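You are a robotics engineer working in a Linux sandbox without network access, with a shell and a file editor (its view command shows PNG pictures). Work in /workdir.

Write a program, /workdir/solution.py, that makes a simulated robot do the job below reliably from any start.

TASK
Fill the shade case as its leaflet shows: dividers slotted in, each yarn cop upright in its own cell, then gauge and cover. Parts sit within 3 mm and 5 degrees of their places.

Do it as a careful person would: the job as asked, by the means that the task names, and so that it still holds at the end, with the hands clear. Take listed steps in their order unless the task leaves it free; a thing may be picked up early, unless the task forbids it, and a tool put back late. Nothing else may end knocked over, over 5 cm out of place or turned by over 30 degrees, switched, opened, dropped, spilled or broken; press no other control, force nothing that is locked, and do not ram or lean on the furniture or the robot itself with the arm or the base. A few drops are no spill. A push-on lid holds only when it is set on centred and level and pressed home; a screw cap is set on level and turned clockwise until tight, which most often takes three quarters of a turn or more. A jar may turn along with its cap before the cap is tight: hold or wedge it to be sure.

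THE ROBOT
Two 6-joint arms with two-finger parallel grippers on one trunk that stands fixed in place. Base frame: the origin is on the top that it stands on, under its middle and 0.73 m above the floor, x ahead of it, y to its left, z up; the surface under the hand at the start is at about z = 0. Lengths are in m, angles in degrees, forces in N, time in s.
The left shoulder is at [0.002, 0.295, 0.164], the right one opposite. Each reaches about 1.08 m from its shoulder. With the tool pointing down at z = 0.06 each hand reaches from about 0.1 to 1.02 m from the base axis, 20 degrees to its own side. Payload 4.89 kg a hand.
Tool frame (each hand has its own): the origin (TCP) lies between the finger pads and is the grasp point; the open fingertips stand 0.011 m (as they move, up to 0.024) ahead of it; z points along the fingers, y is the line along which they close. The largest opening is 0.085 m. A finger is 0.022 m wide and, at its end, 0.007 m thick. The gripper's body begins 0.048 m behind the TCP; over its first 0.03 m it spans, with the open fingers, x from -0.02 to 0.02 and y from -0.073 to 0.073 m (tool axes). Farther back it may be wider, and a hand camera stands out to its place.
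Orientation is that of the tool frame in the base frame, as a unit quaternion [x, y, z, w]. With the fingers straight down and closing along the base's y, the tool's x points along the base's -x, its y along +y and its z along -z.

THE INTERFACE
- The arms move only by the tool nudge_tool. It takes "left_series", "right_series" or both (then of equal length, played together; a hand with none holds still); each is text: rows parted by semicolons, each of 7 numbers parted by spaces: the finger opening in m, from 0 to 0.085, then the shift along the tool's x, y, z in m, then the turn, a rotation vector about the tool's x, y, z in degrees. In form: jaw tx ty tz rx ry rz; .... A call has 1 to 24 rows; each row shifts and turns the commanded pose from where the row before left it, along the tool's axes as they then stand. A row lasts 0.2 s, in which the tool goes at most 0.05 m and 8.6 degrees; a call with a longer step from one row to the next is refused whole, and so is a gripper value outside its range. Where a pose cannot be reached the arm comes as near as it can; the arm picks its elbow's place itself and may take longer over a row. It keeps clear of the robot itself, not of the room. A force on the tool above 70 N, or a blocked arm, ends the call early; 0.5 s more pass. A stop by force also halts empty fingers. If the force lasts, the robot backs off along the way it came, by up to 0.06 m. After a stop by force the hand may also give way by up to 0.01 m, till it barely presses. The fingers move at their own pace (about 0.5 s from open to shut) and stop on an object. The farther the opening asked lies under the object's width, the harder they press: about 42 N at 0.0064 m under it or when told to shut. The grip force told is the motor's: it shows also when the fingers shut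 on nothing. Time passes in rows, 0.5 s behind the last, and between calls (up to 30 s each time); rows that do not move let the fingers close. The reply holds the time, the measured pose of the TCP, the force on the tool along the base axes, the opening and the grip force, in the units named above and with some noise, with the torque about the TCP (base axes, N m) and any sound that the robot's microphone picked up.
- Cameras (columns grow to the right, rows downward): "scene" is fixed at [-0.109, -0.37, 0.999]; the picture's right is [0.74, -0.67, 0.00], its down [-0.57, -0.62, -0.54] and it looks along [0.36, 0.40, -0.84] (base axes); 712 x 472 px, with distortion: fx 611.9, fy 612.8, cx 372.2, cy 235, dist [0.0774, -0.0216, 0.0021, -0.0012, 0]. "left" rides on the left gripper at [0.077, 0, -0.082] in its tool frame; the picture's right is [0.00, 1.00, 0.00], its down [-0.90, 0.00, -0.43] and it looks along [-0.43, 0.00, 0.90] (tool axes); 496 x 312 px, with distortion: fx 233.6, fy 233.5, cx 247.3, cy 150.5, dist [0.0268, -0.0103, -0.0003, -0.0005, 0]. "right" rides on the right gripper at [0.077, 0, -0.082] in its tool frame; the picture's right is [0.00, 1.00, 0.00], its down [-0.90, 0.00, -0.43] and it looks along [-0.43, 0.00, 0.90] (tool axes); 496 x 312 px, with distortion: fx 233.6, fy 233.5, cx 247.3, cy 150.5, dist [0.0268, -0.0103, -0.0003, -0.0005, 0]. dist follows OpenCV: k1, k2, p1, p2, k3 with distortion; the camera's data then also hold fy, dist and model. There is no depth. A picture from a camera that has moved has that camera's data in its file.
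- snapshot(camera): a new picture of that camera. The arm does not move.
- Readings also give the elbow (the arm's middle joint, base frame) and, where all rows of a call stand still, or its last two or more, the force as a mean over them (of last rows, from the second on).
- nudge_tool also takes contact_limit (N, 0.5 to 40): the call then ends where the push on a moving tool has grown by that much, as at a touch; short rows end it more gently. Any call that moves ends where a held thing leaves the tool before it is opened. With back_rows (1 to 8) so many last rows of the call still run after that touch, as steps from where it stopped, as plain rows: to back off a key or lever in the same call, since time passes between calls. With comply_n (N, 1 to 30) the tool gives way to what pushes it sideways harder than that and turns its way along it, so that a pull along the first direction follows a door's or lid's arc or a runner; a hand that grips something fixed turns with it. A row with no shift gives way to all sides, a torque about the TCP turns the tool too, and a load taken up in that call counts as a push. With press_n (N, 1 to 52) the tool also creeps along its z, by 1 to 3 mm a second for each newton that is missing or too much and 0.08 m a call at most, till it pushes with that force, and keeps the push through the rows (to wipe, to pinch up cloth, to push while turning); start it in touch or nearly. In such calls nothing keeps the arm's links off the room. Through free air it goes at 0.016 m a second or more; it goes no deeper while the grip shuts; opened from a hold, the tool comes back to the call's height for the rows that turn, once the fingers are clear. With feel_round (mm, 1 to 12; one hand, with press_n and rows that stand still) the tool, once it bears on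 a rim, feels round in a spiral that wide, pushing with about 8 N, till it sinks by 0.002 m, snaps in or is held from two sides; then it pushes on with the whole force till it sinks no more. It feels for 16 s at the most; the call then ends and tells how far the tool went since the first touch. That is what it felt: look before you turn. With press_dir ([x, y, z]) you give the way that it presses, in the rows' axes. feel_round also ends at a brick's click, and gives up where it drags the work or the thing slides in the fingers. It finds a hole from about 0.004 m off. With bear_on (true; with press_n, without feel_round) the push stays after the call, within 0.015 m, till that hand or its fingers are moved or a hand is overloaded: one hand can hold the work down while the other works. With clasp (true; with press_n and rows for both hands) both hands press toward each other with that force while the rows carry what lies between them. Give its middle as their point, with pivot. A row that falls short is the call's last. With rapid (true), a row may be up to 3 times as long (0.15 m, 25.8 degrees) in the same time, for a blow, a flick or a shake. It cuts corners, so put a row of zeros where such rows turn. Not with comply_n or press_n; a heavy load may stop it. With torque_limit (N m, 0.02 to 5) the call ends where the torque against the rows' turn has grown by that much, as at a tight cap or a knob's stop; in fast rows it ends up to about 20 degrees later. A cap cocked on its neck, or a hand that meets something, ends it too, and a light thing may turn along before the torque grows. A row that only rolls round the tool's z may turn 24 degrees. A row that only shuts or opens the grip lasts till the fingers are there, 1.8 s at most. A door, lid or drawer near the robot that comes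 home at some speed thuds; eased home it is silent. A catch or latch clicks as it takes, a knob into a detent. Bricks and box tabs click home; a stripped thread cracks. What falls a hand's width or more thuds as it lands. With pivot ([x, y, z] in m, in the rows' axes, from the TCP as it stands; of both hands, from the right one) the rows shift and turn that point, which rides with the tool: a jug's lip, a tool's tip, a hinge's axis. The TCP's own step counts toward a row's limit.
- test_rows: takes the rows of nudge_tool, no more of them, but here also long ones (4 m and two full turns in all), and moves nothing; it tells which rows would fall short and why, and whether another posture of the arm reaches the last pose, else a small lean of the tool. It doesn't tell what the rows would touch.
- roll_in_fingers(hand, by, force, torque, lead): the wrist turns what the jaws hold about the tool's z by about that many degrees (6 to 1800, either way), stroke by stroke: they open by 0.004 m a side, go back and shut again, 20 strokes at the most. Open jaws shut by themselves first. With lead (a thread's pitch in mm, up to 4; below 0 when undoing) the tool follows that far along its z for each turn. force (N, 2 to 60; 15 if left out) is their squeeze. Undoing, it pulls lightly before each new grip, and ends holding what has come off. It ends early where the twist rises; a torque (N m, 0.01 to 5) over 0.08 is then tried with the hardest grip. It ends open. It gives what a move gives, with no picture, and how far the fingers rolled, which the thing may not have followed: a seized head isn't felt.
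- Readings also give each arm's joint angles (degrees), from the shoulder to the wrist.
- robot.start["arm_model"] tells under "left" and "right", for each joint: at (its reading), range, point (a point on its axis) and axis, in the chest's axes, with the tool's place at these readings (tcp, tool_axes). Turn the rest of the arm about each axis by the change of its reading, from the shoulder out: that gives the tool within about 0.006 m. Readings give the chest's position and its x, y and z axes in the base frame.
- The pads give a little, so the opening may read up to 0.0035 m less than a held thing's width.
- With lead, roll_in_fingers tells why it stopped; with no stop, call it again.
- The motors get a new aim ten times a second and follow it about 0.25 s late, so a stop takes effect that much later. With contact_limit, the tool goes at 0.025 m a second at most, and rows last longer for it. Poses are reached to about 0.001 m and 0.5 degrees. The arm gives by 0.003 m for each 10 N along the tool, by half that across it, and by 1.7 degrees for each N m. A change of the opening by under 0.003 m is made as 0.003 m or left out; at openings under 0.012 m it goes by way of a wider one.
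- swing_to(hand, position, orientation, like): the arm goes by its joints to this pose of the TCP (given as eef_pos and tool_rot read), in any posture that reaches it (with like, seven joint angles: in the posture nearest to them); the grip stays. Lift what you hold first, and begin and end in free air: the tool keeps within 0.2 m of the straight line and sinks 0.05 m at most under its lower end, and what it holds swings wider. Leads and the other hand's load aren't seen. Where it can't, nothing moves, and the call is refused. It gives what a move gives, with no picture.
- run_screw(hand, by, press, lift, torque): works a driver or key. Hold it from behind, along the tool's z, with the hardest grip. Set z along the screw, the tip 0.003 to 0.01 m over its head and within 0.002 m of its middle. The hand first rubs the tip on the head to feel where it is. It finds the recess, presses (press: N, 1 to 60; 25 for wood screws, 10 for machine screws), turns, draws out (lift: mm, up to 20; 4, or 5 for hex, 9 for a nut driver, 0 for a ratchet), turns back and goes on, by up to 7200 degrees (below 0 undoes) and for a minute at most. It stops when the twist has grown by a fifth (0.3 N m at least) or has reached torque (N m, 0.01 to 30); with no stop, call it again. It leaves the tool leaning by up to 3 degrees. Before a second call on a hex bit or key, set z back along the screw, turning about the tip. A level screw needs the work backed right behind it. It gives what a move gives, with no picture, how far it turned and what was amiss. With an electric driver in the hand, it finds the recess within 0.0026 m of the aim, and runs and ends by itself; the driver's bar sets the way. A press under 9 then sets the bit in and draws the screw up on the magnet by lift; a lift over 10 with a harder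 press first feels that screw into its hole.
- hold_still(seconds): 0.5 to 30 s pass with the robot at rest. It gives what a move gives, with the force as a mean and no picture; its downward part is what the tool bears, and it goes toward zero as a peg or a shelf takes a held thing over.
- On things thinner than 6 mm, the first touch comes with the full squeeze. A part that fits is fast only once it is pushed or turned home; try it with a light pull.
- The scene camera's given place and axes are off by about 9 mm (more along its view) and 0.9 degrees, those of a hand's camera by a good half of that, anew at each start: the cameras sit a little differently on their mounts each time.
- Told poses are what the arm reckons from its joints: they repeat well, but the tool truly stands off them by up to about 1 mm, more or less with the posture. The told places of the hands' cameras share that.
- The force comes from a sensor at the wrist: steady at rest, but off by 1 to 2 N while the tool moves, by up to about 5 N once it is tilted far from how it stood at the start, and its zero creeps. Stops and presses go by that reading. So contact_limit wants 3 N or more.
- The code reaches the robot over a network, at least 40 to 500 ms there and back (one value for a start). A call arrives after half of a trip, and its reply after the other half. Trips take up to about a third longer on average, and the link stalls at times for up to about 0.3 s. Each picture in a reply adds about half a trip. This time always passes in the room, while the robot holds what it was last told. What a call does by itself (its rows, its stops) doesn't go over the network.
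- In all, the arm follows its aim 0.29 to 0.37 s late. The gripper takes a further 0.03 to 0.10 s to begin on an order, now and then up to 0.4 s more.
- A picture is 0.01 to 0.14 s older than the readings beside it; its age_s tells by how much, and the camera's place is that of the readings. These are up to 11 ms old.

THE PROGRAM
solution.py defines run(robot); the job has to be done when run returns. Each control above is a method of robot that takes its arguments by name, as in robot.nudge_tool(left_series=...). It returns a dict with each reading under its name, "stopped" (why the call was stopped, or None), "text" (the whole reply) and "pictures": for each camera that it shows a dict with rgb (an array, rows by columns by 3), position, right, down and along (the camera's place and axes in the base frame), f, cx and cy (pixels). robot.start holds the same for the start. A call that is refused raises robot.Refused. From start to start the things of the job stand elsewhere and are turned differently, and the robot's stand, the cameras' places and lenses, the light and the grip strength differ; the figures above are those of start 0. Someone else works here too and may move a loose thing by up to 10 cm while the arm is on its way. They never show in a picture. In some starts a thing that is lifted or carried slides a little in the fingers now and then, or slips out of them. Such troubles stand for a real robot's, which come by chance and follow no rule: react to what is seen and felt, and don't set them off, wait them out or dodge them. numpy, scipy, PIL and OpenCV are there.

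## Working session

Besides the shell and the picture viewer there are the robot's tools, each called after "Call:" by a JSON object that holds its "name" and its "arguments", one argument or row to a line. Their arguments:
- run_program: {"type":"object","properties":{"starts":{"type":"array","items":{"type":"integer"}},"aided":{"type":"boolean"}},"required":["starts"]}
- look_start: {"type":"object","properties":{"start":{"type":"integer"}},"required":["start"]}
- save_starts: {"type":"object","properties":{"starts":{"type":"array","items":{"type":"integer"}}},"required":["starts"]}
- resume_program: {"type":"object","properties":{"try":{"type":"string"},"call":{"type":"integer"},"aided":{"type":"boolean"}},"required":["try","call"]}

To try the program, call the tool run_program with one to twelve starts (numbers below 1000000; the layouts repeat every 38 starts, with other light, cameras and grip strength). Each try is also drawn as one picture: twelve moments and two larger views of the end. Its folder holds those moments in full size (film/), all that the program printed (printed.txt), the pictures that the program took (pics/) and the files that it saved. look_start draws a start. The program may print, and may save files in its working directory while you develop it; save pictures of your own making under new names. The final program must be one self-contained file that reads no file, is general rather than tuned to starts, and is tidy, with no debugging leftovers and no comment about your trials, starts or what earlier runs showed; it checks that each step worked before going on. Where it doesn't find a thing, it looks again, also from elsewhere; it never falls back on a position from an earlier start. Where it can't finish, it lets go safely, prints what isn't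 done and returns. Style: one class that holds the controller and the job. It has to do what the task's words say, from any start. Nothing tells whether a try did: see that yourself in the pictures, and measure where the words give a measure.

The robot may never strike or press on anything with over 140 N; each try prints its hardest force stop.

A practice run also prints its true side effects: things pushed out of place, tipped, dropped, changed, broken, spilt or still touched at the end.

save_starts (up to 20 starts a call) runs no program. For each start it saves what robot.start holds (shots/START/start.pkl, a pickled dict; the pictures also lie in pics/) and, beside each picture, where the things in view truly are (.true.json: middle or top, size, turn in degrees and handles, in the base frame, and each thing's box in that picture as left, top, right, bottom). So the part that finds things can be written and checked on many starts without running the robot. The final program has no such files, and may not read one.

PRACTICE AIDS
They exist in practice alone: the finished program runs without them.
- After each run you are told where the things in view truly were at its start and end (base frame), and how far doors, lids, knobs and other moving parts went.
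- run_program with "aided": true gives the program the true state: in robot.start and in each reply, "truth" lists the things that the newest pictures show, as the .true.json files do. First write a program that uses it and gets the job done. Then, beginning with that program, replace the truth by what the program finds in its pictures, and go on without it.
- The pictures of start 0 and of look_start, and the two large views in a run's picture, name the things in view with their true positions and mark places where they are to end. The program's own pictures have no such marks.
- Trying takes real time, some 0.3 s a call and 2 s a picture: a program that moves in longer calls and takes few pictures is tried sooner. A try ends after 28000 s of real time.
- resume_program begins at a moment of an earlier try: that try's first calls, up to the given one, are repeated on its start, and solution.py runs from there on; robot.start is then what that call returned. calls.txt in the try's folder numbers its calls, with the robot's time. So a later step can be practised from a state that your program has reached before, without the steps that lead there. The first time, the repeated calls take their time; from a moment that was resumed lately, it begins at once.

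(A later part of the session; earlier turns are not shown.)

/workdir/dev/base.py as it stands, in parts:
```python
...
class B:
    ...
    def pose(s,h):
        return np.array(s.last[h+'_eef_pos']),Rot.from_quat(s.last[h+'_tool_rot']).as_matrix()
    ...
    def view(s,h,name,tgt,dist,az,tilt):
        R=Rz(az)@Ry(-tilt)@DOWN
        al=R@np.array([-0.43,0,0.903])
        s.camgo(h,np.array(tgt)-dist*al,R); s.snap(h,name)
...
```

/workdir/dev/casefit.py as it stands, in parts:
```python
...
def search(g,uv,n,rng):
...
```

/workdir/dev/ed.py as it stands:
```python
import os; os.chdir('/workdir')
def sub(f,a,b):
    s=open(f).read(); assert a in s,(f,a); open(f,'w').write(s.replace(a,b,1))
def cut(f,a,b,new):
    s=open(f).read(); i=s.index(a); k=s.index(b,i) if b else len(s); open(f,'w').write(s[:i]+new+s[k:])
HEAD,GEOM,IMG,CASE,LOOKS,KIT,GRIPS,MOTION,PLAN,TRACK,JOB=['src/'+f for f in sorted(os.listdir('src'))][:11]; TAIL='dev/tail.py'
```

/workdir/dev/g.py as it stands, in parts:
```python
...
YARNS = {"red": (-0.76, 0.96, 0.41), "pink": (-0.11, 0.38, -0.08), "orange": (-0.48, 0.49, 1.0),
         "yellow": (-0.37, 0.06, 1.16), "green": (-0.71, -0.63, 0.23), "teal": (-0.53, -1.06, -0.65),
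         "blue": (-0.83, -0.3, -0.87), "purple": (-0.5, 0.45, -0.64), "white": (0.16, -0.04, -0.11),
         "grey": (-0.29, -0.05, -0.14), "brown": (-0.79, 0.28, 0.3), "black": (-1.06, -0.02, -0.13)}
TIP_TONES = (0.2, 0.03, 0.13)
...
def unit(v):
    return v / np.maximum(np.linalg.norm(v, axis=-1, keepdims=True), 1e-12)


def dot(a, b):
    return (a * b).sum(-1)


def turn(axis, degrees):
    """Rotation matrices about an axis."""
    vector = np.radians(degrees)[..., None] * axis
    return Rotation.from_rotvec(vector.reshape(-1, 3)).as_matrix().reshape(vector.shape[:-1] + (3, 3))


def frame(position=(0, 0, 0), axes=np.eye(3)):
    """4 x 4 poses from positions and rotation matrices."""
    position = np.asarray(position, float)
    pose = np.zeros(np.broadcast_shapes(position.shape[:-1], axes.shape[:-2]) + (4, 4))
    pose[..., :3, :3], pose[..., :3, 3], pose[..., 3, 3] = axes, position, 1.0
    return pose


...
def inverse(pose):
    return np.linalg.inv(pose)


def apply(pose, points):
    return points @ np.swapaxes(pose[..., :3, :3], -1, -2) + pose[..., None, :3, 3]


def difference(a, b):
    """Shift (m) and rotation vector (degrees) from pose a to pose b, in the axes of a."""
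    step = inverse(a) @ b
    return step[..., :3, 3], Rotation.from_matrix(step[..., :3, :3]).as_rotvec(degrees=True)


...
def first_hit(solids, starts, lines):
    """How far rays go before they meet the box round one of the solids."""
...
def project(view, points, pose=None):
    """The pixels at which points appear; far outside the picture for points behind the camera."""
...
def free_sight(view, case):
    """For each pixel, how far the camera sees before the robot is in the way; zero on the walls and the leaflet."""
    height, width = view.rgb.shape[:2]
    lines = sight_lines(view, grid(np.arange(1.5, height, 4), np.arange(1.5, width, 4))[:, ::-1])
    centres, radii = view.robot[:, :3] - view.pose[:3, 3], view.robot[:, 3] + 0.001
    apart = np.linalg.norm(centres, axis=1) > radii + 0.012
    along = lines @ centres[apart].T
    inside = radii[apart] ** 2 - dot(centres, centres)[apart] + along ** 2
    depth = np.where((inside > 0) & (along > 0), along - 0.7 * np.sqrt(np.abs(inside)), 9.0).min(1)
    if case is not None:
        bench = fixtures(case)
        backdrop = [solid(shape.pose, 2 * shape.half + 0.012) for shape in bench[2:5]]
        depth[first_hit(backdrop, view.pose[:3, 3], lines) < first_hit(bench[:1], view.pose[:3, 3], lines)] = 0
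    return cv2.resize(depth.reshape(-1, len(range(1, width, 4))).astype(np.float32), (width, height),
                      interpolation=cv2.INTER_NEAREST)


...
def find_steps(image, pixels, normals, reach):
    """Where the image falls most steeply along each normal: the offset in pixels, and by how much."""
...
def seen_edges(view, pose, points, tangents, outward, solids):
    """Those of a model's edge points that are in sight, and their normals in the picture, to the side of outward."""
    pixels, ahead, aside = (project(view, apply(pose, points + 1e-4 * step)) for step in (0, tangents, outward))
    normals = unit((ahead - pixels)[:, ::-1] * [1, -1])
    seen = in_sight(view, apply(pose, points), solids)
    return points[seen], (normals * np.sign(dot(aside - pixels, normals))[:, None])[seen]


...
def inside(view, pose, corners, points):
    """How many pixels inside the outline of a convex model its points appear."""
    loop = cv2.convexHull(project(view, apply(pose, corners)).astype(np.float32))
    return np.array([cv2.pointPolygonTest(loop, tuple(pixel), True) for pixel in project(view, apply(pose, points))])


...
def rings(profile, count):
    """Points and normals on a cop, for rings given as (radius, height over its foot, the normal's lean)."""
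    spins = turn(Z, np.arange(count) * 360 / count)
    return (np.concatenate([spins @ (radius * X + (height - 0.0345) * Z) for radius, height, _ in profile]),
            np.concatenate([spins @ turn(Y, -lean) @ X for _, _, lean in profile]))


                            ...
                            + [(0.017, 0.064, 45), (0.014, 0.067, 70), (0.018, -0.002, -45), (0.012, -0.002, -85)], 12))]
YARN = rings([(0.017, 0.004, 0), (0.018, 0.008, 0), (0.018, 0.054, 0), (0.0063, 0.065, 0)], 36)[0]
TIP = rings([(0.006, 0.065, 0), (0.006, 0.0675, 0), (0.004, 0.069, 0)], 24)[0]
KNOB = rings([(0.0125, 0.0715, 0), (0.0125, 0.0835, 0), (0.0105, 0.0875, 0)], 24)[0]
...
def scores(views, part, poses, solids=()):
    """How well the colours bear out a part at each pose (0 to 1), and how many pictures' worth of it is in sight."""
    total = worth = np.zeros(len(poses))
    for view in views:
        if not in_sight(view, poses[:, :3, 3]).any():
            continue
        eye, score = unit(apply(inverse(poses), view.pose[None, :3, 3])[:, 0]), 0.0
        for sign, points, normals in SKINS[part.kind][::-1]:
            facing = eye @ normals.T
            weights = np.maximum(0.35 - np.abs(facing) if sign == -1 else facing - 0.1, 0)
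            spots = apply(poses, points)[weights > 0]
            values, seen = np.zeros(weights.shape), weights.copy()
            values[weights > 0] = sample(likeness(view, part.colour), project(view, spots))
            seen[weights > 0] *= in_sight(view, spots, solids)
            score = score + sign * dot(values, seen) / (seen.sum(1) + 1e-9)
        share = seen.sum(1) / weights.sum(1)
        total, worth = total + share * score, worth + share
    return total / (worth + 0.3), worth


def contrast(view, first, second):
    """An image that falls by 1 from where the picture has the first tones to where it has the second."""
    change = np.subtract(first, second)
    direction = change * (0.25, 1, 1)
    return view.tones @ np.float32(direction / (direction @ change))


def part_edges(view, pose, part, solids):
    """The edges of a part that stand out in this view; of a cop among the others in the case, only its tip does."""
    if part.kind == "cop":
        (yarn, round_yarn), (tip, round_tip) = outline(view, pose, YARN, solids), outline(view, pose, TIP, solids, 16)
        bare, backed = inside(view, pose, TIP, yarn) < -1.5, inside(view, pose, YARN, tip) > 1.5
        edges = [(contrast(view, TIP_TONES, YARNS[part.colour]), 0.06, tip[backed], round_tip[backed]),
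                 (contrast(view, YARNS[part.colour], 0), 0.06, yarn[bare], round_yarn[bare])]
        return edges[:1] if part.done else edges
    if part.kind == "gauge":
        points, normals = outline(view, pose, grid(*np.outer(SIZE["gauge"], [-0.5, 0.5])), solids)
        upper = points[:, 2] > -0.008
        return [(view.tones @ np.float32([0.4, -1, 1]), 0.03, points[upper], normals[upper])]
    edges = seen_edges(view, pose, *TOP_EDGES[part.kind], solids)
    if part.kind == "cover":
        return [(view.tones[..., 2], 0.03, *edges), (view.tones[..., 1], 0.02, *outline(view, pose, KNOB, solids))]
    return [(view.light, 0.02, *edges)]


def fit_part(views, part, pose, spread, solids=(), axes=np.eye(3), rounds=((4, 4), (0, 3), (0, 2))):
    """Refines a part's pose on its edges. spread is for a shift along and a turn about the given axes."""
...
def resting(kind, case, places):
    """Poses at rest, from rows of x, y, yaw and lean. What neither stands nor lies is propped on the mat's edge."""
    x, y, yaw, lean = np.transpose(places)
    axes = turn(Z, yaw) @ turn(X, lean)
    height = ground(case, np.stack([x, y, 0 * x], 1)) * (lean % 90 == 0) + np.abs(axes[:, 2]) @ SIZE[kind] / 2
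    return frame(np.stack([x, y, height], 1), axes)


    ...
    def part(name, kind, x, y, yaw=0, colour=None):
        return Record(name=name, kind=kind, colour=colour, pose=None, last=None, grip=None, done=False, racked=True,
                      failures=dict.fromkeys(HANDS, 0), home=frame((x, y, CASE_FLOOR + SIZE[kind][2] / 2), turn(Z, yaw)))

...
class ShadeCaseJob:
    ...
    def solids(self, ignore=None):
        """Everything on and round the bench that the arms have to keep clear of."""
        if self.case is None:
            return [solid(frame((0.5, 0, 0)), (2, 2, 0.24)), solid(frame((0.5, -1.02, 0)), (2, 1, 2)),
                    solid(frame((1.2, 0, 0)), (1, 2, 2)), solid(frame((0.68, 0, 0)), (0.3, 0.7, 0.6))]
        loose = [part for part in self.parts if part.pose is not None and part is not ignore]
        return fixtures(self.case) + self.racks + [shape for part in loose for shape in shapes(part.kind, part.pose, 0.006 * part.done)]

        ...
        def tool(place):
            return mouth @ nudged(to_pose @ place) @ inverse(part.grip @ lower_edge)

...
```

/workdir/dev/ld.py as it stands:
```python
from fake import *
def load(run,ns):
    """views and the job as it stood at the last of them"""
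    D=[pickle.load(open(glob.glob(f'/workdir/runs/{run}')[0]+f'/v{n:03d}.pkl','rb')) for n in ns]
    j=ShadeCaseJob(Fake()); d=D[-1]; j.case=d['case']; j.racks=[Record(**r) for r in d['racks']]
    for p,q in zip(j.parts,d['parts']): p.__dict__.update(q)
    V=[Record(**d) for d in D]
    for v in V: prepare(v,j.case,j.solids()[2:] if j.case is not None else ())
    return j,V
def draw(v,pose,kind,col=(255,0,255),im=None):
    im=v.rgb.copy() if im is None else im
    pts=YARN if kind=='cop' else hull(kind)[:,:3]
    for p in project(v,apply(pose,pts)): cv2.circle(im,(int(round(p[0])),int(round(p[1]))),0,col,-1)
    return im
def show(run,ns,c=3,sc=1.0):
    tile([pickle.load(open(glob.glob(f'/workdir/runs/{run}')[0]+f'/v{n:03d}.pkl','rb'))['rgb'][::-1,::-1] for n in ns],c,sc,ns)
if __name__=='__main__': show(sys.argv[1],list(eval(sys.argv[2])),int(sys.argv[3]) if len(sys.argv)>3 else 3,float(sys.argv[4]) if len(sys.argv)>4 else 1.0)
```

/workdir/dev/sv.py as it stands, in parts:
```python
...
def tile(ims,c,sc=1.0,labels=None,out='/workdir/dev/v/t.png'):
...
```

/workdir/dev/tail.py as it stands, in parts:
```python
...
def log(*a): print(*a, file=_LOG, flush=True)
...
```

View /workdir/dev/v/t.png

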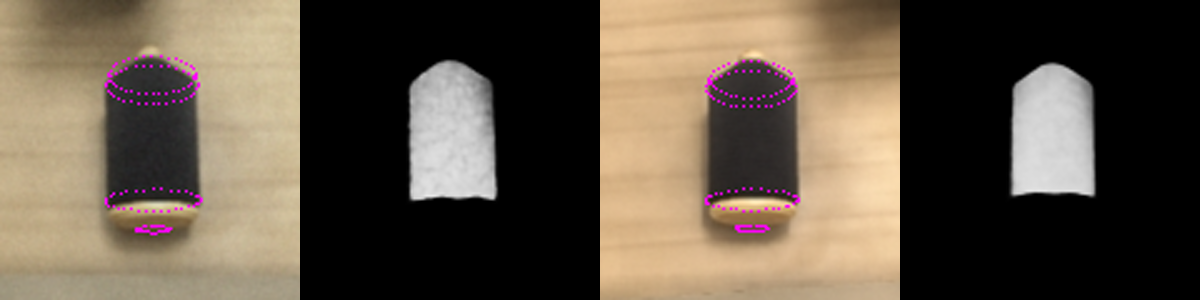

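```bash
cd /workdir/dev && cat t_id.py sv.py; python - <<'EOF'
from ed import *
sub(LOOKS,'''        bare, backed = inside(view, pose, TIP, yarn) < -1.5, inside(view, pose, YARN, tip) > 1.5
        edges = [(contrast(view, TIP_TONES, YARNS[part.colour]), 0.06, tip[backed], round_tip[backed]),
                 (contrast(view, YARNS[part.colour], 0), 0.06, yarn[bare], round_yarn[bare])]
        return edges[:1] if part.done else edges
''','''        bare = (inside(view, pose, TIP, yarn) < -1.5) & (yarn[:, 2] > -0.027)
        eye = apply(inverse(pose), view.pose[None, :3, 3])
        backed = (inside(view, pose, YARN, tip) > 1.5) & (eye[0, 2] > 0.035)
        foot, out = (values[dot(FOOT[1], unit(eye - FOOT[0])) > 0.15] for values in FOOT)
        into_wood = contrast(view, YARNS[part.colour], TIP_TONES)
        edges = [(-into_wood, 0.06, tip[backed], round_tip[backed]),
                 (contrast(view, YARNS[part.colour], 0), 0.06, yarn[bare], round_yarn[bare]),
                 (into_wood, 0.06, *seen_edges(view, pose, foot, np.cross(Z, out), -Z, solids))]
        return edges[:1] if part.done else edges
''')
sub(LOOKS,"TIP = rings(","FOOT = rings([(0.0175, 0.0045, 0)], 30)\nTIP = rings(")
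sub(LOOKS,"share = seen.sum(1) / weights.sum(1)","share = seen.sum(1) / (weights.sum(1) + 1e-9)")
EOF
cat > t_dir.py <<'EOF'
from ld import *
# for lying cops: best pose in each direction
def both(V,p,case,pose,sol):
    out=[]; rng=np.random.default_rng(0)
    a=np.degrees(np.arctan2(pose[1,2],pose[0,2]))+90
    for yw in (a,a+180):
        best=np.array([[*pose[:2,3],yw,90]])
        for spread in (0.006,0.004,0.002,0.001):
            trials=np.r_[best,best[np.arange(48)%len(best)]+rng.normal(0,[spread,spread,1500*spread,0],(48,4))]
            marks=scores(V,p,resting('cop',case,trials))[0]; best=trials[np.argsort(-marks)[:4]]
        q=resting('cop',case,best[:1])[0]
        f=fit_part(V,p,q,[0.004,0.004,0.001]+[0.03]*3,sol)
        out.append((marks.max(),f.share,scores(V,p,f.pose[None])[0][0],f.pose))
    return out
if __name__=='__main__':
  for run in sorted(glob.glob('/workdir/runs/017_start*')):
    run=run.split('/')[-1]
    for l in open(f'/workdir/runs/{run}/log.txt'):
        if 'confirm v' in l and 'cop' in l:
            n=int(l.split('v')[1].split()[0]); j,V=load(run,[n]); p=[p for p in j.parts if p.name in l][0]
            if abs(p.pose[2,2])>0.3: continue
            o=both(V,p,j.case,p.pose,j.solids(p)[2:])
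            print(run[4:],n,p.colour,' | '.join(f'{a:.2f} {b:.2f} {c:.2f}' for a,b,c,_ in o), f'{o[0][1]*o[0][2]-o[1][1]*o[1][2]:.2f}')
EOF
python t_dir.py
```

```text
from fake import *
D=ready(); t0=time.time()
for d in D[int(sys.argv[1])::2]:
    j=ShadeCaseJob(Fake()); j.case=d['case']
    V=[v for v in d['views'] if v.tag in('find','cop','kit')]
    for v in V: prepare(v,j.case,j.solids()[2:])
    j.identify(V,np.repeat(j.case[:2,3],2)+BENCH); out=[]
    for p in j.parts:
        if p.pose is None: out.append(p.name+' MISSING'); continue
        if p.kind=='cop':
            t=d['T'].get(p.colour); e=np.linalg.norm(p.pose[:3,3]-t['centre'])*1e3 if t else 0
            if e>3: out.append(f'{p.colour} ERR {e:.0f}')
            if p.pose[2,2]<.95: out.append(f'({p.pose[0,3]:.2f},{p.pose[1,3]:.2f})->{np.degrees(np.arctan2(p.pose[1,2],p.pose[0,2])):.0f}'+(f' z{p.pose[2,2]:.2f}' if abs(p.pose[2,2])>.01 else ''))
    print(d['n'],out,(np.array([p.pose[2,3] for p in j.parts if p.kind!='cop' and p.pose is not None])*1e3).round(),flush=True)
print(time.time()-t0)
import sys,pickle,cv2,numpy as np
def tile(ims,c,sc=1.0,labels=None,out='/workdir/dev/v/t.png'):
    ims=[cv2.resize(np.ascontiguousarray(i),None,fx=sc,fy=sc,interpolation=cv2.INTER_AREA if sc<1 else cv2.INTER_CUBIC) for i in ims]
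    ims=[np.dstack([i]*3) if i.ndim==2 else i for i in ims]
    if labels:
        for i,l in zip(ims,labels): cv2.putText(i,str(l),(4,14),0,0.45,(255,0,0),1)
    H=max(i.shape[0] for i in ims);W=max(i.shape[1] for i in ims)
    ims=[np.pad(i,((0,H-i.shape[0]),(0,W-i.shape[1]),(0,0))) for i in ims]
    while len(ims)%c: ims.append(np.zeros_like(ims[0]))
    cv2.imwrite(out,np.vstack([np.hstack(ims[i:i+c]) for i in range(0,len(ims),c)])[...,::-1])
if __name__=='__main__':
    d=pickle.load(open(sys.argv[1],'rb'))
    tile([v['rgb'][::-1,::-1] for v in d['views']],4,1.0,[f"{i} {v['tag']}" for i,v in enumerate(d['views'])])
start0 38 red 0.74 1.00 0.71 | 0.71 0.68 0.71 0.23
start0 40 red 0.58 0.86 0.58 | 0.65 0.78 0.51 0.10
start0 66 black 0.63 1.00 0.62 | 0.60 0.66 0.60 0.22
start0 68 black 0.59 0.93 0.59 | 0.60 0.72 0.53 0.17
start14 40 pink 0.64 0.95 0.64 | 0.67 0.86 0.65 0.05
start14 48 teal 0.73 1.00 0.72 | 0.58 0.41 0.55 0.49
start14 50 teal 0.65 0.83 0.64 | 0.68 0.82 0.62 0.02
start14 54 purple 0.76 1.00 0.74 | 0.73 0.54 0.74 0.34
start14 57 purple 0.75 1.00 0.75 | 0.75 0.66 0.67 0.31
start14 63 brown 0.59 0.92 0.56 | 0.48 0.45 0.46 0.31
start14 65 brown 0.63 0.96 0.61 | 0.62 0.82 0.56 0.13
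start19 40 pink 0.61 0.94 0.61 | 0.67 0.70 0.65 0.12
start19 42 orange 0.60 0.98 0.59 | 0.54 0.62 0.50 0.27
start19 44 orange 0.56 0.86 0.56 | 0.58 0.64 0.55 0.13
start19 52 blue 0.73 1.00 0.72 | 0.59 0.50 0.58 0.43
start19 54 blue 0.67 0.88 0.68 | 0.68 0.75 0.65 0.11
start19 58 white 0.73 1.00 0.71 | 0.59 0.65 0.57 0.33
start19 60 white 0.60 0.96 0.58 | 0.63 0.72 0.58 0.15
start2 61 yellow 0.60 0.74 0.59 | 0.49 0.47 0.43 0.24
start2 63 yellow 0.30 0.75 0.64 | 0.27 0.35 0.25 0.39
start2 67 yellow 0.62 0.89 0.62 | 0.62 0.73 0.61 0.11
start2 71 yellow 0.62 0.96 0.62 | 0.63 0.67 0.58 0.22
start2 79 purple 0.75 1.00 0.74 | 0.61 0.50 0.53 0.48
start2 81 purple 0.75 1.00 0.75 | 0.74 0.62 0.74 0.29
start23 46 green 0.75 0.93 0.75 | 0.75 0.68 0.73 0.20
start23 64 black 0.59 1.00 0.58 | 0.56 0.78 0.49 0.20
start23 66 black 0.62 1.00 0.62 | 0.65 0.79 0.57 0.17
start28 62 teal 0.65 0.89 0.66 | 0.70 0.82 0.65 0.05
start28 74 brown 0.59 0.96 0.57 | 0.49 0.47 0.48 0.32
start28 76 brown 0.57 0.93 0.57 | 0.60 0.55 0.50 0.25
start28 77 brown 0.56 0.93 0.56 | 0.60 0.66 0.51 0.18
start28 80 black 0.57 1.00 0.56 | 0.61 0.75 0.52 0.17
start28 84 black 0.57 1.00 0.56 | 0.61 0.75 0.52 0.17
start28 87 black 0.55 1.00 0.55 | 0.48 0.64 0.42 0.28
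start28 91 black 0.58 1.00 0.56 | 0.62 0.75 0.52 0.17
start28 94 black 0.58 1.00 0.56 | 0.61 0.58 0.57 0.23
start28 97 black 0.55 1.00 0.55 | 0.47 0.64 0.42 0.28
start28 100 black 0.56 1.00 0.55 | 0.47 0.64 0.41 0.29
start28 103 black 0.58 1.00 0.56 | 0.61 0.75 0.52 0.17
start28 106 black 0.56 0.96 0.54 | 0.58 0.76 0.48 0.15
start28 110 black 0.58 1.00 0.56 | 0.61 0.75 0.52 0.17
start28 113 black 0.57 1.00 0.57 | 0.61 0.75 0.52 0.18
start28 116 black 0.55 1.00 0.55 | 0.47 0.70 0.41 0.26
start28 119 black 0.56 1.00 0.55 | 0.55 0.68 0.50 0.21
start28 123 black 0.32 0.98 0.31 | 0.26 0.25 0.25 0.24
start33 60 orange 0.52 0.84 0.50 | 0.55 0.57 0.55 0.11
start33 63 orange 0.57 0.98 0.58 | 0.58 0.70 0.58 0.16
start33 67 orange 0.57 0.93 0.57 | 0.58 0.80 0.54 0.10
start33 83 brown 0.59 1.00 0.55 | 0.48 0.52 0.46 0.32
start33 85 brown 0.61 0.87 0.60 | 0.62 0.71 0.57 0.11
start33 87 black 0.49 0.54 0.48 | 0.58 1.00 0.57 -0.31
start4 38 red 0.70 0.91 0.69 | 0.71 0.76 0.68 0.12
start4 40 pink 0.72 0.98 0.71 | 0.59 0.51 0.58 0.39
start4 42 pink 0.59 0.97 0.58 | 0.65 0.80 0.62 0.07
start4 62 brown 0.60 0.92 0.57 | 0.48 0.50 0.44 0.30
start4 64 brown 0.62 0.80 0.61 | 0.63 0.78 0.56 0.06
start5 38 red 0.72 0.91 0.72 | 0.74 0.61 0.71 0.22
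start5 40 red 0.70 0.88 0.71 | 0.74 0.56 0.52 0.33
start5 48 green 0.68 0.85 0.68 | 0.70 0.78 0.62 0.09
start7 48 pink 0.74 1.00 0.71 | 0.71 0.68 0.61 0.30
start7 50 pink 0.73 0.91 0.73 | 0.73 0.71 0.70 0.17
start7 54 yellow 0.60 0.81 0.60 | 0.61 0.62 0.61 0.11
start7 74 black 0.47 0.53 0.46 | 0.56 1.00 0.55 -0.31
start9 40 pink 0.73 1.00 0.73 | 0.59 0.46 0.51 0.49
start9 42 pink 0.73 0.91 0.73 | 0.74 0.71 0.72 0.15
start9 46 yellow 0.61 0.91 0.60 | 0.59 0.71 0.59 0.12
start9 50 yellow 0.61 0.92 0.61 | 0.59 0.46 0.60 0.28
start9 52 yellow 0.61 0.81 0.62 | 0.62 0.72 0.62 0.05
start9 59 blue 0.70 0.91 0.70 | 0.71 0.75 0.65 0.14
start9 61 blue 0.61 0.86 0.60 | 0.64 0.76 0.53 0.11
```

```bash
cd /workdir/dev && cat > t_hand.py <<'EOF'
from ld import *
import re
def lean(g): return np.degrees(np.arctan2(g[0,2],-g[2,2]))
def cases(pat='017_start*'):
  for run in sorted(glob.glob('/workdir/runs/'+pat)):
    run=run.split('/')[-1]
    if run in('017_start2','017_start15','017_start28'): continue
    for l in open(f'/workdir/runs/{run}/log.txt'):
        m=re.search(r'grip v(\d+)',l)
        if not m: continue
        n=int(m.group(1)); D=pickle.load(open(f'/workdir/runs/{run}/v{n:03d}.pkl','rb'))
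        if 'cop' not in D['held']: continue
        j,V=load(run,[n]); p=[p for p in j.parts if p.name==D['held']][0]
        t=[t for t in D['truth'] if p.colour+' yarn' in t['name']]
        yield run,n,j,V[0],p,(t[0] if t else None)
if __name__=='__main__':
  from collections import defaultdict
  R=defaultdict(list); ims=[];lab=[]; seen=set()
  for run,n,j,v,p,t in cases():
    e=v.tool@p.grip; f=fit_part([v],p,e,[0.002,0.0005,0.001,0.003,0.03,0.003],axes=v.tool[:3,:3],rounds=((6,4),(0,3),(0,2)))
    L=int(round(lean(p.grip)/5)*5); err=lambda q: np.linalg.norm(q[:3,3]-t['centre'])*1e3 if t else np.nan
    R[L].append((f.share,f.tried,err(e),err(f.pose),scores([v],p,e[None])[0][0]))
    if f.share<0.6 or err(f.pose)>3.5: print(run[4:],n,p.colour,L,f'{f.share:.2f}/{f.tried} score {R[L][-1][4]:.2f} err {err(e):.1f}->{err(f.pose):.1f}')
    if L not in seen or (run,n) in (('017_start19',59),('017_start19',61),('017_start7',75),('017_start9',55)):
        seen.add(L); ims.append(draw(v,e,'cop')[90:312,140:356]); lab.append(f'{run[9:]} {n} L{L}')
  for L in sorted(R): a=np.array(R[L]); print(L,len(a),'share',np.percentile(a[:,0],[0,50]),'tried',np.median(a[:,1]),'err',np.nanmedian(a[:,2:4],0),'score',np.percentile(a[:,4],[0,50]))
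  tile(ims,6,1.0,lab)
EOF
python t_hand.py 2>/dev/null
```

```text
start0 61 white 0 0.55/47 score 0.40 err 0.6->0.6
start14 55 purple 110 0.34/38 score 0.57 err 9.5->9.2
start14 56 purple 105 0.89/45 score 0.75 err 6.9->5.6
start14 66 brown -55 0.00/0 score 0.00 err 0.8->0.8
start19 55 blue -40 0.56/16 score 0.00 err 1.3->0.7
start19 59 white -95 0.00/38 score 0.34 err 12.5->12.2
start19 61 white -55 0.00/7 score 0.00 err 15.5->15.5
start19 62 white -55 0.00/8 score 0.00 err 15.9->15.9
start19 63 white -55 0.67/9 score 0.00 err 16.1->16.0
start19 64 white -55 0.00/7 score 0.00 err 16.2->16.2
start33 86 brown -55 0.00/1 score 0.00 err 1.1->1.1
start33 88 black -55 0.00/1 score 0.00 err nan->nan
start33 89 black -55 0.00/0 score 0.00 err nan->nan
start33 90 black -55 0.00/0 score 0.00 err nan->nan
start33 91 black -55 0.00/1 score 0.00 err nan->nan
start33 92 black -55 0.00/0 score 0.00 err nan->nan
start4 65 brown -55 0.00/0 score 0.00 err 0.8->0.8
start5 51 teal 40 0.56/63 score 0.34 err 0.2->1.0
start7 75 black -55 0.00/0 score 0.00 err nan->nan
start7 76 black -55 0.00/0 score 0.00 err nan->nan
start7 77 black -55 0.00/0 score 0.00 err nan->nan
start7 78 black -55 0.00/0 score 0.00 err nan->nan
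start7 79 black -55 0.00/0 score 0.00 err nan->nan
start9 55 green 0 0.43/51 score 0.61 err 3.6->3.7
start9 56 green -5 0.77/47 score 0.71 err 9.9->9.6
start9 73 purple 0 0.52/52 score 0.59 err 2.7->3.1
start9 74 purple -5 0.44/43 score 0.66 err 10.7->10.8
start9 76 white 0 0.53/53 score 0.18 err 0.7->1.2
-110 2 share [0.61 0.69] tried 40.0 err [1.82 1.67] score [0.54 0.57]
-95 6 share [0.   0.89] tried 41.5 err [0.93 0.91] score [0.34 0.49]
-80 1 share [0.9 0.9] tried 41.0 err [0.69 0.81] score [0.48 0.48]
-55 21 share [0. 0.] tried 1.0 err [1.33 1.93] score [0. 0.]
-40 11 share [0.56 0.95] tried 21.0 err [0.98 1.03] score [0.   0.34]
-10 6 share [0.86 0.98] tried 43.0 err [0.97 1.35] score [0.27 0.59]
-5 2 share [0.44 0.6 ] tried 45.0 err [10.29 10.22] score [0.66 0.69]
0 66 share [0.43 0.79] tried 49.0 err [0.71 1.  ] score [0.13 0.54]
10 1 share [0.62 0.62] tried 64.0 err [0.61 0.78] score [0.36 0.36]
25 1 share [0.85 0.85] tried 65.0 err [0.89 1.45] score [0.6 0.6]
40 2 share [0.56 0.63] tried 63.0 err [0.63 1.16] score [0.34 0.36]
55 13 share [0.64 0.79] tried 61.0 err [1.52 2.03] score [0.37 0.45]
70 2 share [0.68 0.78] tried 55.5 err [0.24 0.63] score [0.3  0.36]
95 2 share [0.93 0.93] tried 42.5 err [0.95 1.74] score [0.67 0.67]
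105 1 share [0.89 0.89] tried 45.0 err [6.9  5.62] score [0.75 0.75]
110 6 share [0.34 0.95] tried 38.0 err [0.86 1.86] score [0.57 0.59]
```

View /workdir/dev/v/t.png

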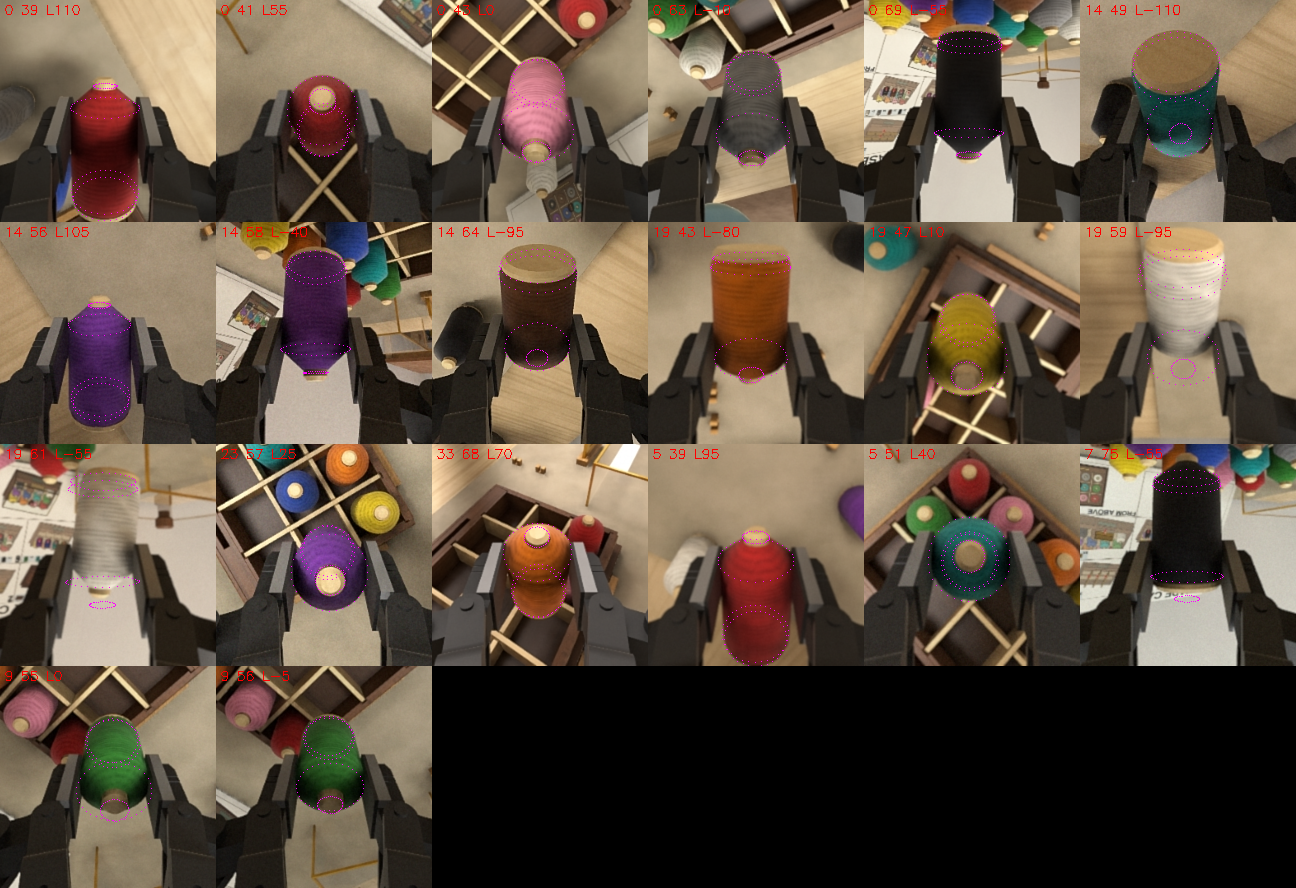

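```bash
cd /workdir/dev && python - <<'EOF'
from ed import *
sub(IMG,'''before the robot is in the way; zero on the walls and the leaflet."""''','''before the robot is in the way; against the walls and the leaflet, just past the fingers."""''')
sub(IMG,'''        depth[first_hit(backdrop, view.pose[:3, 3], lines) < first_hit(bench[:1], view.pose[:3, 3], lines)] = 0
''','''        backed = first_hit(backdrop, view.pose[:3, 3], lines) < first_hit(bench[:1], view.pose[:3, 3], lines)
        depth[backed] = np.minimum(depth[backed], 0.17)
''')
EOF
cat > t_hand2.py <<'EOF'
from t_hand import *
C=[c for c in cases() if c[5] and (c[0][9:],c[1]) not in (('14',56),('9',56),('9',74))]
pickle.dump([(r,n,v,p,t) for r,n,j,v,p,t in C],open('/tmp/hand.pkl','wb'))
EOF
python t_hand2.py; cat > t_hand3.py <<'EOF'
from t_hand import *
C=pickle.load(open('/tmp/hand.pkl','rb'))
def meas(v,p,spread,pen):
    e=v.tool@p.grip; best=None
    for dz,a in [(0,0),(.006,0),(.012,0),(0,20),(0,-20),(.008,20),(.008,-20)]:
        s=v.tool@frame((0,0,dz+.012),turn(Y,a))@frame(-.012*Z)@p.grip
        f=fit_part([v],p,s,spread,axes=v.tool[:3,:3],rounds=((6,4),(0,3),(0,2)))
        sh,ro=difference(e,f.pose); f.mark=f.share-pen*(np.linalg.norm(sh)/0.01+np.linalg.norm(ro)/20)
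        if best is None or f.mark>best.mark: best=f
    return best
for spread,pen in [([0.002,0.0005,0.001,0.003,0.03,0.003],.15),([0.001,0.0005,0.002,0.003,0.02,0.003],.15),([0.001,0.0005,0.002,0.003,0.02,0.003],.25),([0.0005,0.0003,0.002,0.003,0.01,0.003],.2)]:
    E=[];out=[]
    for r,n,v,p,t in C:
        f=meas(v,p,spread,pen); e0=np.linalg.norm((v.tool@p.grip)[:3,3]-t['centre'])*1e3; e=np.linalg.norm(f.pose[:3,3]-t['centre'])*1e3; E.append((e0,e,f.share))
        if e>3 or e0>2.5 or f.share<.55: out.append(f'{r[9:]}/{n} {p.colour} L{lean(p.grip):.0f} {e0:.1f}->{e:.1f} sh{f.share:.2f}')
    E=np.array(E); print(spread,pen,np.median(E,0),E.mean(0)); print('   ','; '.join(out))
EOF
python t_hand3.py
```

```text
[0.002, 0.0005, 0.001, 0.003, 0.03, 0.003] 0.15 [0.87 1.43 0.85] [1.65 2.51 0.82]
    0/43 pink L-0 0.3->5.4 sh0.96; 0/51 yellow L-0 0.7->6.0 sh0.82; 0/55 teal L0 0.5->5.7 sh0.90; 0/61 white L-0 0.6->5.3 sh0.79; 14/41 pink L55 0.7->4.7 sh0.81; 14/55 purple L110 9.5->2.4 sh0.84; 14/64 brown L-95 0.9->4.1 sh1.00; 19/45 orange L-40 1.5->4.3 sh0.97; 19/51 teal L-0 0.5->5.3 sh0.88; 19/55 blue L-40 1.3->4.9 sh0.93; 19/59 white L-95 12.5->1.5 sh0.62; 19/61 white L-55 15.5->15.5 sh0.23; 19/62 white L-55 15.9->16.1 sh0.28; 19/63 white L-55 16.1->16.0 sh0.31; 19/64 white L-55 16.2->16.1 sh0.31; 4/53 teal L0 0.5->6.1 sh0.84; 4/59 white L-0 0.3->5.1 sh0.87; 5/41 red L-40 0.5->4.7 sh0.98; 7/53 orange L-0 0.3->6.6 sh0.82; 7/61 blue L0 0.3->5.5 sh0.75; 7/63 purple L40 1.1->5.6 sh0.82; 9/41 pink L-110 1.8->4.2 sh0.87; 9/43 pink L-55 1.5->5.2 sh0.79; 9/45 orange L0 0.7->6.7 sh0.87; 9/53 yellow L-40 0.5->5.4 sh0.96; 9/55 green L0 3.6->2.9 sh0.89; 9/58 teal L-0 0.9->6.6 sh0.74; 9/62 blue L55 3.7->2.2 sh0.75; 9/65 blue L55 2.5->2.7 sh0.80; 9/71 blue L0 1.1->6.0 sh0.77; 9/73 purple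 L-0 2.7->3.3 sh0.76; 9/76 white L-0 0.7->1.2 sh0.53; 9/84 brown L0 0.7->5.7 sh0.92
[0.001, 0.0005, 0.002, 0.003, 0.02, 0.003] 0.15 [0.87 1.97 0.83] [1.65 2.59 0.81]
    14/43 orange L-1 1.4->3.1 sh0.94; 14/55 purple L110 9.5->3.5 sh0.63; 19/59 white L-95 12.5->3.0 sh0.56; 19/61 white L-55 15.5->16.8 sh0.23; 19/62 white L-55 15.9->16.4 sh0.23; 19/63 white L-55 16.1->16.2 sh0.27; 19/64 white L-55 16.2->16.2 sh0.28; 23/49 teal L0 0.4->3.0 sh0.85; 23/57 purple L25 0.9->3.1 sh0.89; 33/78 purple L-0 0.8->3.2 sh0.96; 4/39 red L-55 0.9->3.2 sh0.84; 4/53 teal L0 0.5->3.6 sh0.76; 5/53 blue L0 1.2->3.7 sh0.76; 7/53 orange L-0 0.3->4.9 sh0.75; 9/39 red L0 1.2->3.9 sh0.96; 9/43 pink L-55 1.5->4.5 sh0.77; 9/45 orange L0 0.7->5.0 sh0.82; 9/51 yellow L110 1.0->3.1 sh0.83; 9/53 yellow L-40 0.5->5.3 sh0.96; 9/55 green L0 3.6->4.5 sh0.89; 9/58 teal L-0 0.9->4.2 sh0.72; 9/62 blue L55 3.7->5.8 sh0.83; 9/65 blue L55 2.5->2.9 sh0.80; 9/71 blue L0 1.1->3.8 sh0.75; 9/73 purple L-0 2.7->5.2 sh0.81; 9/84 brown L0 0.7->3.5 sh0.92
[0.001, 0.0005, 0.002, 0.003, 0.02, 0.003] 0.25 [0.87 1.84 0.83] [1.65 2.46 0.81]
    14/43 orange L-1 1.4->3.1 sh0.94; 14/55 purple L110 9.5->3.5 sh0.63; 19/59 white L-95 12.5->3.0 sh0.56; 19/61 white L-55 15.5->16.8 sh0.23; 19/62 white L-55 15.9->16.4 sh0.23; 19/63 white L-55 16.1->16.2 sh0.27; 19/64 white L-55 16.2->16.2 sh0.28; 33/78 purple L-0 0.8->3.2 sh0.96; 4/39 red L-55 0.9->3.2 sh0.84; 5/53 blue L0 1.2->3.7 sh0.76; 7/53 orange L-0 0.3->4.9 sh0.75; 9/39 red L0 1.2->3.9 sh0.96; 9/45 orange L0 0.7->5.0 sh0.82; 9/51 yellow L110 1.0->3.1 sh0.83; 9/53 yellow L-40 0.5->5.3 sh0.96; 9/55 green L0 3.6->3.2 sh0.87; 9/58 teal L-0 0.9->4.2 sh0.72; 9/62 blue L55 3.7->5.8 sh0.83; 9/65 blue L55 2.5->2.9 sh0.80; 9/71 blue L0 1.1->3.8 sh0.75; 9/73 purple L-0 2.7->5.2 sh0.81; 9/84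 brown L0 0.7->3.5 sh0.92
[0.0005, 0.0003, 0.002, 0.003, 0.01, 0.003] 0.2 [0.87 1.57 0.78] [1.65 2.23 0.75]
    14/55 purple L110 9.5->4.2 sh0.47; 19/53 blue L-95 0.9->3.7 sh0.65; 19/59 white L-95 12.5->3.6 sh0.49; 19/61 white L-55 15.5->15.3 sh0.25; 19/62 white L-55 15.9->16.2 sh0.24; 19/63 white L-55 16.1->16.0 sh0.33; 19/64 white L-55 16.2->16.4 sh0.22; 33/82 grey L-0 0.7->0.6 sh0.45; 5/45 orange L-12 1.0->3.6 sh0.93; 5/63 grey L-0 0.4->0.5 sh0.49; 7/71 grey L-0 0.4->1.7 sh0.37; 9/43 pink L-55 1.5->4.0 sh0.69; 9/45 orange L0 0.7->4.5 sh0.82; 9/53 yellow L-40 0.5->4.9 sh0.96; 9/55 green L0 3.6->2.9 sh0.73; 9/58 teal L-0 0.9->3.4 sh0.77; 9/62 blue L55 3.7->5.3 sh0.83; 9/65 blue L55 2.5->3.4 sh0.83; 9/66 blue L55 2.2->3.2 sh0.82; 9/71 blue L0 1.1->2.2 sh0.48; 9/73 purple L-0 2.7->4.2 sh0.74
```

```bash
cd /workdir/dev && cat > t_hand4.py <<'EOF'
from t_hand import *
import g
C=pickle.load(open('/tmp/hand.pkl','rb'))
rows=[]; ims=[]
for r,n,v,p,t in C:
    e=v.tool@p.grip
    if np.linalg.norm(e[:3,3]-t['centre'])>0.0015 or p.colour in('white','grey','brown'): continue
    f=fit_part([v],p,e,[0.001,0.0007,0.0003,0.003,0.01,0.003],axes=v.tool[:3,:3],rounds=((0,4),(0,3)))
    e=f.pose
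    for k,(image,least,pts,nor) in enumerate(part_edges(v,e,p,())):
        if not len(pts): continue
        off,fall=find_steps(image,project(v,apply(e,pts)),nor,4)
        d=np.linalg.norm(apply(e,pts)-v.pose[:3,3],axis=1)
        for q,o,fl,dd in zip(pts,off,fall,d):
            if fl>0.12: rows.append((k,q[2]+0.0345,o*dd/v.focal[0]*1e3,lean(p.grip)))
    if -60<lean(p.grip)<-30 and len(ims)<3: ims.append(cv2.resize(draw(v,e,'cop'),None,fx=1,fy=1)[90:280,180:320])
R=np.array(rows)
for k in range(3):
    for lo in np.arange(0,0.07,0.004):
        for name,s in(('side',(R[:,3]<-30)&(R[:,3]>-70)),('top',abs(R[:,3])<15)):
            m=(R[:,0]==k)&(R[:,1]>=lo)&(R[:,1]<lo+0.004)&s
            if m.sum()>5: print(k,f'{lo*1e3:.0f}',name,m.sum(),np.percentile(R[m,2],[25,50,75]))
tile(ims,3,3)
EOF
python t_hand4.py
```

```text
0 64 side 10 [-0.42  0.09  0.85]
0 64 top 369 [0.15 0.42 0.79]
1 8 side 28 [-0.48 -0.41 -0.28]
1 8 top 188 [-0.3  -0.09  0.33]
1 12 side 25 [-0.53 -0.4  -0.27]
1 12 top 66 [-0.4  -0.22  0.17]
1 16 side 22 [-0.6  -0.36 -0.28]
1 16 top 67 [-0.43 -0.27  0.05]
1 20 side 27 [-0.47 -0.38 -0.18]
1 20 top 67 [-0.43 -0.26 -0.03]
1 24 side 21 [-0.57 -0.35 -0.29]
1 24 top 64 [-0.58 -0.39 -0.14]
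1 28 side 19 [-0.49 -0.34 -0.26]
1 28 top 16 [-0.53 -0.34 -0.16]
1 32 side 27 [-0.61 -0.36 -0.3 ]
1 32 top 35 [-0.41 -0.03  0.92]
1 36 side 9 [-0.35 -0.27  0.26]
1 44 top 8 [0.09 0.4  1.16]
1 48 top 8 [-0.34 -0.23  0.16]
1 52 side 16 [-0.77 -0.49 -0.22]
1 52 top 557 [-0.53 -0.32 -0.15]
1 56 side 38 [-1.25 -0.83 -0.65]
1 56 top 9 [-0.75 -0.64 -0.55]
1 60 side 38 [-1.52 -1.   -0.74]
1 60 top 8 [-0.83 -0.74 -0.7 ]
2 4 side 122 [-0.59 -0.41 -0.28]
2 4 top 397 [-1.23 -0.79 -0.54]
```

View /workdir/dev/v/t.png

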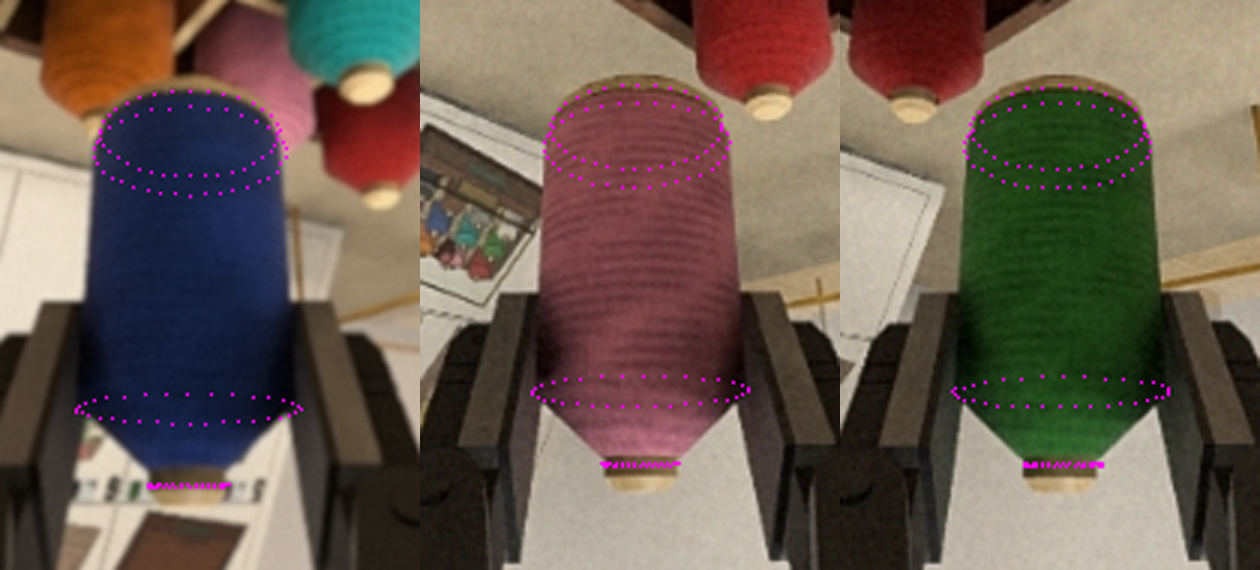

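```bash
cd /workdir/dev && python - <<'EOF'
from ed import *
sub(LOOKS,"YARN = rings([(0.017, 0.004, 0), (0.018, 0.008, 0), (0.018, 0.054, 0), (0.0063, 0.065, 0)], 36)[0]","YARN = rings([(0.0172, 0.005, 0), (0.0177, 0.008, 0), (0.0176, 0.0536, 0), (0.006, 0.0638, 0)], 36)[0]")
sub(LOOKS,"FOOT = rings([(0.0175, 0.0045, 0)], 30)","FOOT = rings([(0.0172, 0.005, 0)], 30)")
sub(LOOKS,"TIP = rings([(0.006, 0.065, 0), (0.006, 0.0675, 0), (0.004, 0.069, 0)], 24)[0]","TIP = rings([(0.0062, 0.0642, 0), (0.0062, 0.0675, 0), (0.0042, 0.069, 0)], 24)[0]")
EOF
python t_hand4.py; sed -i 's/^for spread,pen in .*/for spread,pen in [([0.002,0.0005,0.001,0.003,0.03,0.003],.15),([0.002,0.0005,0.001,0.003,0.03,0.003],.25),([0.0015,0.0005,0.0015,0.003,0.03,0.003],.25)]:/' t_hand3.py; python t_hand3.py
```

```text
0 64 top 369 [-0.    0.25  0.46]
1 4 top 9 [0.04 0.16 0.71]
1 8 side 24 [-0.31 -0.07  0.06]
1 8 top 135 [-0.01  0.16  0.78]
1 12 side 28 [-0.45 -0.08  0.08]
1 12 top 63 [-0.1   0.08  0.56]
1 16 side 27 [-0.24 -0.1   0.08]
1 16 top 67 [-0.08  0.07  0.46]
1 20 side 21 [-0.18 -0.02  0.09]
1 20 top 70 [-0.03  0.09  0.32]
1 24 side 20 [-0.23 -0.03  0.03]
1 24 top 66 [-0.14  0.02  0.17]
1 28 side 19 [-0.28 -0.    0.07]
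1 28 top 43 [-0.16 -0.01  0.44]
1 32 side 33 [-0.34 -0.04  0.04]
1 32 top 16 [0.03 0.62 1.38]
1 36 side 9 [-0.3  -0.    0.81]
1 44 top 14 [0.34 1.18 1.66]
1 48 side 6 [-0.49 -0.26 -0.17]
1 48 top 17 [-0.11 -0.02  0.1 ]
1 52 side 17 [-0.24  0.23  0.32]
1 52 top 593 [-0.19  0.01  0.13]
1 56 side 41 [-0.38  0.02  0.13]
1 56 top 8 [0.01 0.1  0.13]
1 60 side 39 [-0.21  0.1   0.27]
2 4 side 122 [-0.33  0.01  0.19]
2 4 top 402 [-0.32 -0.13  0.05]
[0.002, 0.0005, 0.001, 0.003, 0.03, 0.003] 0.15 [0.87 1.01 0.85] [1.65 1.63 0.83]
    14/55 purple L110 9.5->3.1 sh1.00; 19/59 white L-95 12.5->3.4 sh0.53; 19/61 white L-55 15.5->9.3 sh0.29; 19/62 white L-55 15.9->16.3 sh0.26; 19/63 white L-55 16.1->16.0 sh0.26; 19/64 white L-55 16.2->9.9 sh0.33; 9/45 orange L0 0.7->6.3 sh0.80; 9/55 green L0 3.6->2.3 sh0.93; 9/58 teal L-0 0.9->6.2 sh0.85; 9/62 blue L55 3.7->1.5 sh0.79; 9/65 blue L55 2.5->1.7 sh0.82; 9/73 purple L-0 2.7->3.0 sh0.82; 9/76 white L-0 0.7->1.8 sh0.53
[0.002, 0.0005, 0.001, 0.003, 0.03, 0.003] 0.25 [0.87 1.   0.85] [1.65 1.65 0.83]
    14/55 purple L110 9.5->3.1 sh1.00; 19/59 white L-95 12.5->3.4 sh0.53; 19/61 white L-55 15.5->15.5 sh0.20; 19/62 white L-55 15.9->16.3 sh0.26; 19/63 white L-55 16.1->16.0 sh0.26; 19/64 white L-55 16.2->16.1 sh0.24; 9/55 green L0 3.6->2.3 sh0.93; 9/62 blue L55 3.7->1.5 sh0.79; 9/65 blue L55 2.5->1.7 sh0.82; 9/73 purple L-0 2.7->3.0 sh0.82; 9/76 white L-0 0.7->1.8 sh0.53
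[0.0015, 0.0005, 0.0015, 0.003, 0.03, 0.003] 0.25 [0.87 1.09 0.85] [1.65 1.77 0.83]
    14/55 purple L110 9.5->3.2 sh0.95; 19/41 pink L55 1.2->2.0 sh0.52; 19/59 white L-95 12.5->3.6 sh0.51; 19/61 white L-55 15.5->15.0 sh0.20; 19/62 white L-55 15.9->15.5 sh0.29; 19/63 white L-55 16.1->15.5 sh0.29; 19/64 white L-55 16.2->15.9 sh0.24; 23/49 teal L0 0.4->3.5 sh0.98; 5/51 teal L40 0.2->3.2 sh0.83; 9/45 orange L0 0.7->5.6 sh0.82; 9/55 green L0 3.6->2.2 sh0.93; 9/58 teal L-0 0.9->4.8 sh0.86; 9/62 blue L55 3.7->1.9 sh0.80; 9/65 blue L55 2.5->1.5 sh0.83; 9/73 purple L-0 2.7->2.5 sh0.81
```

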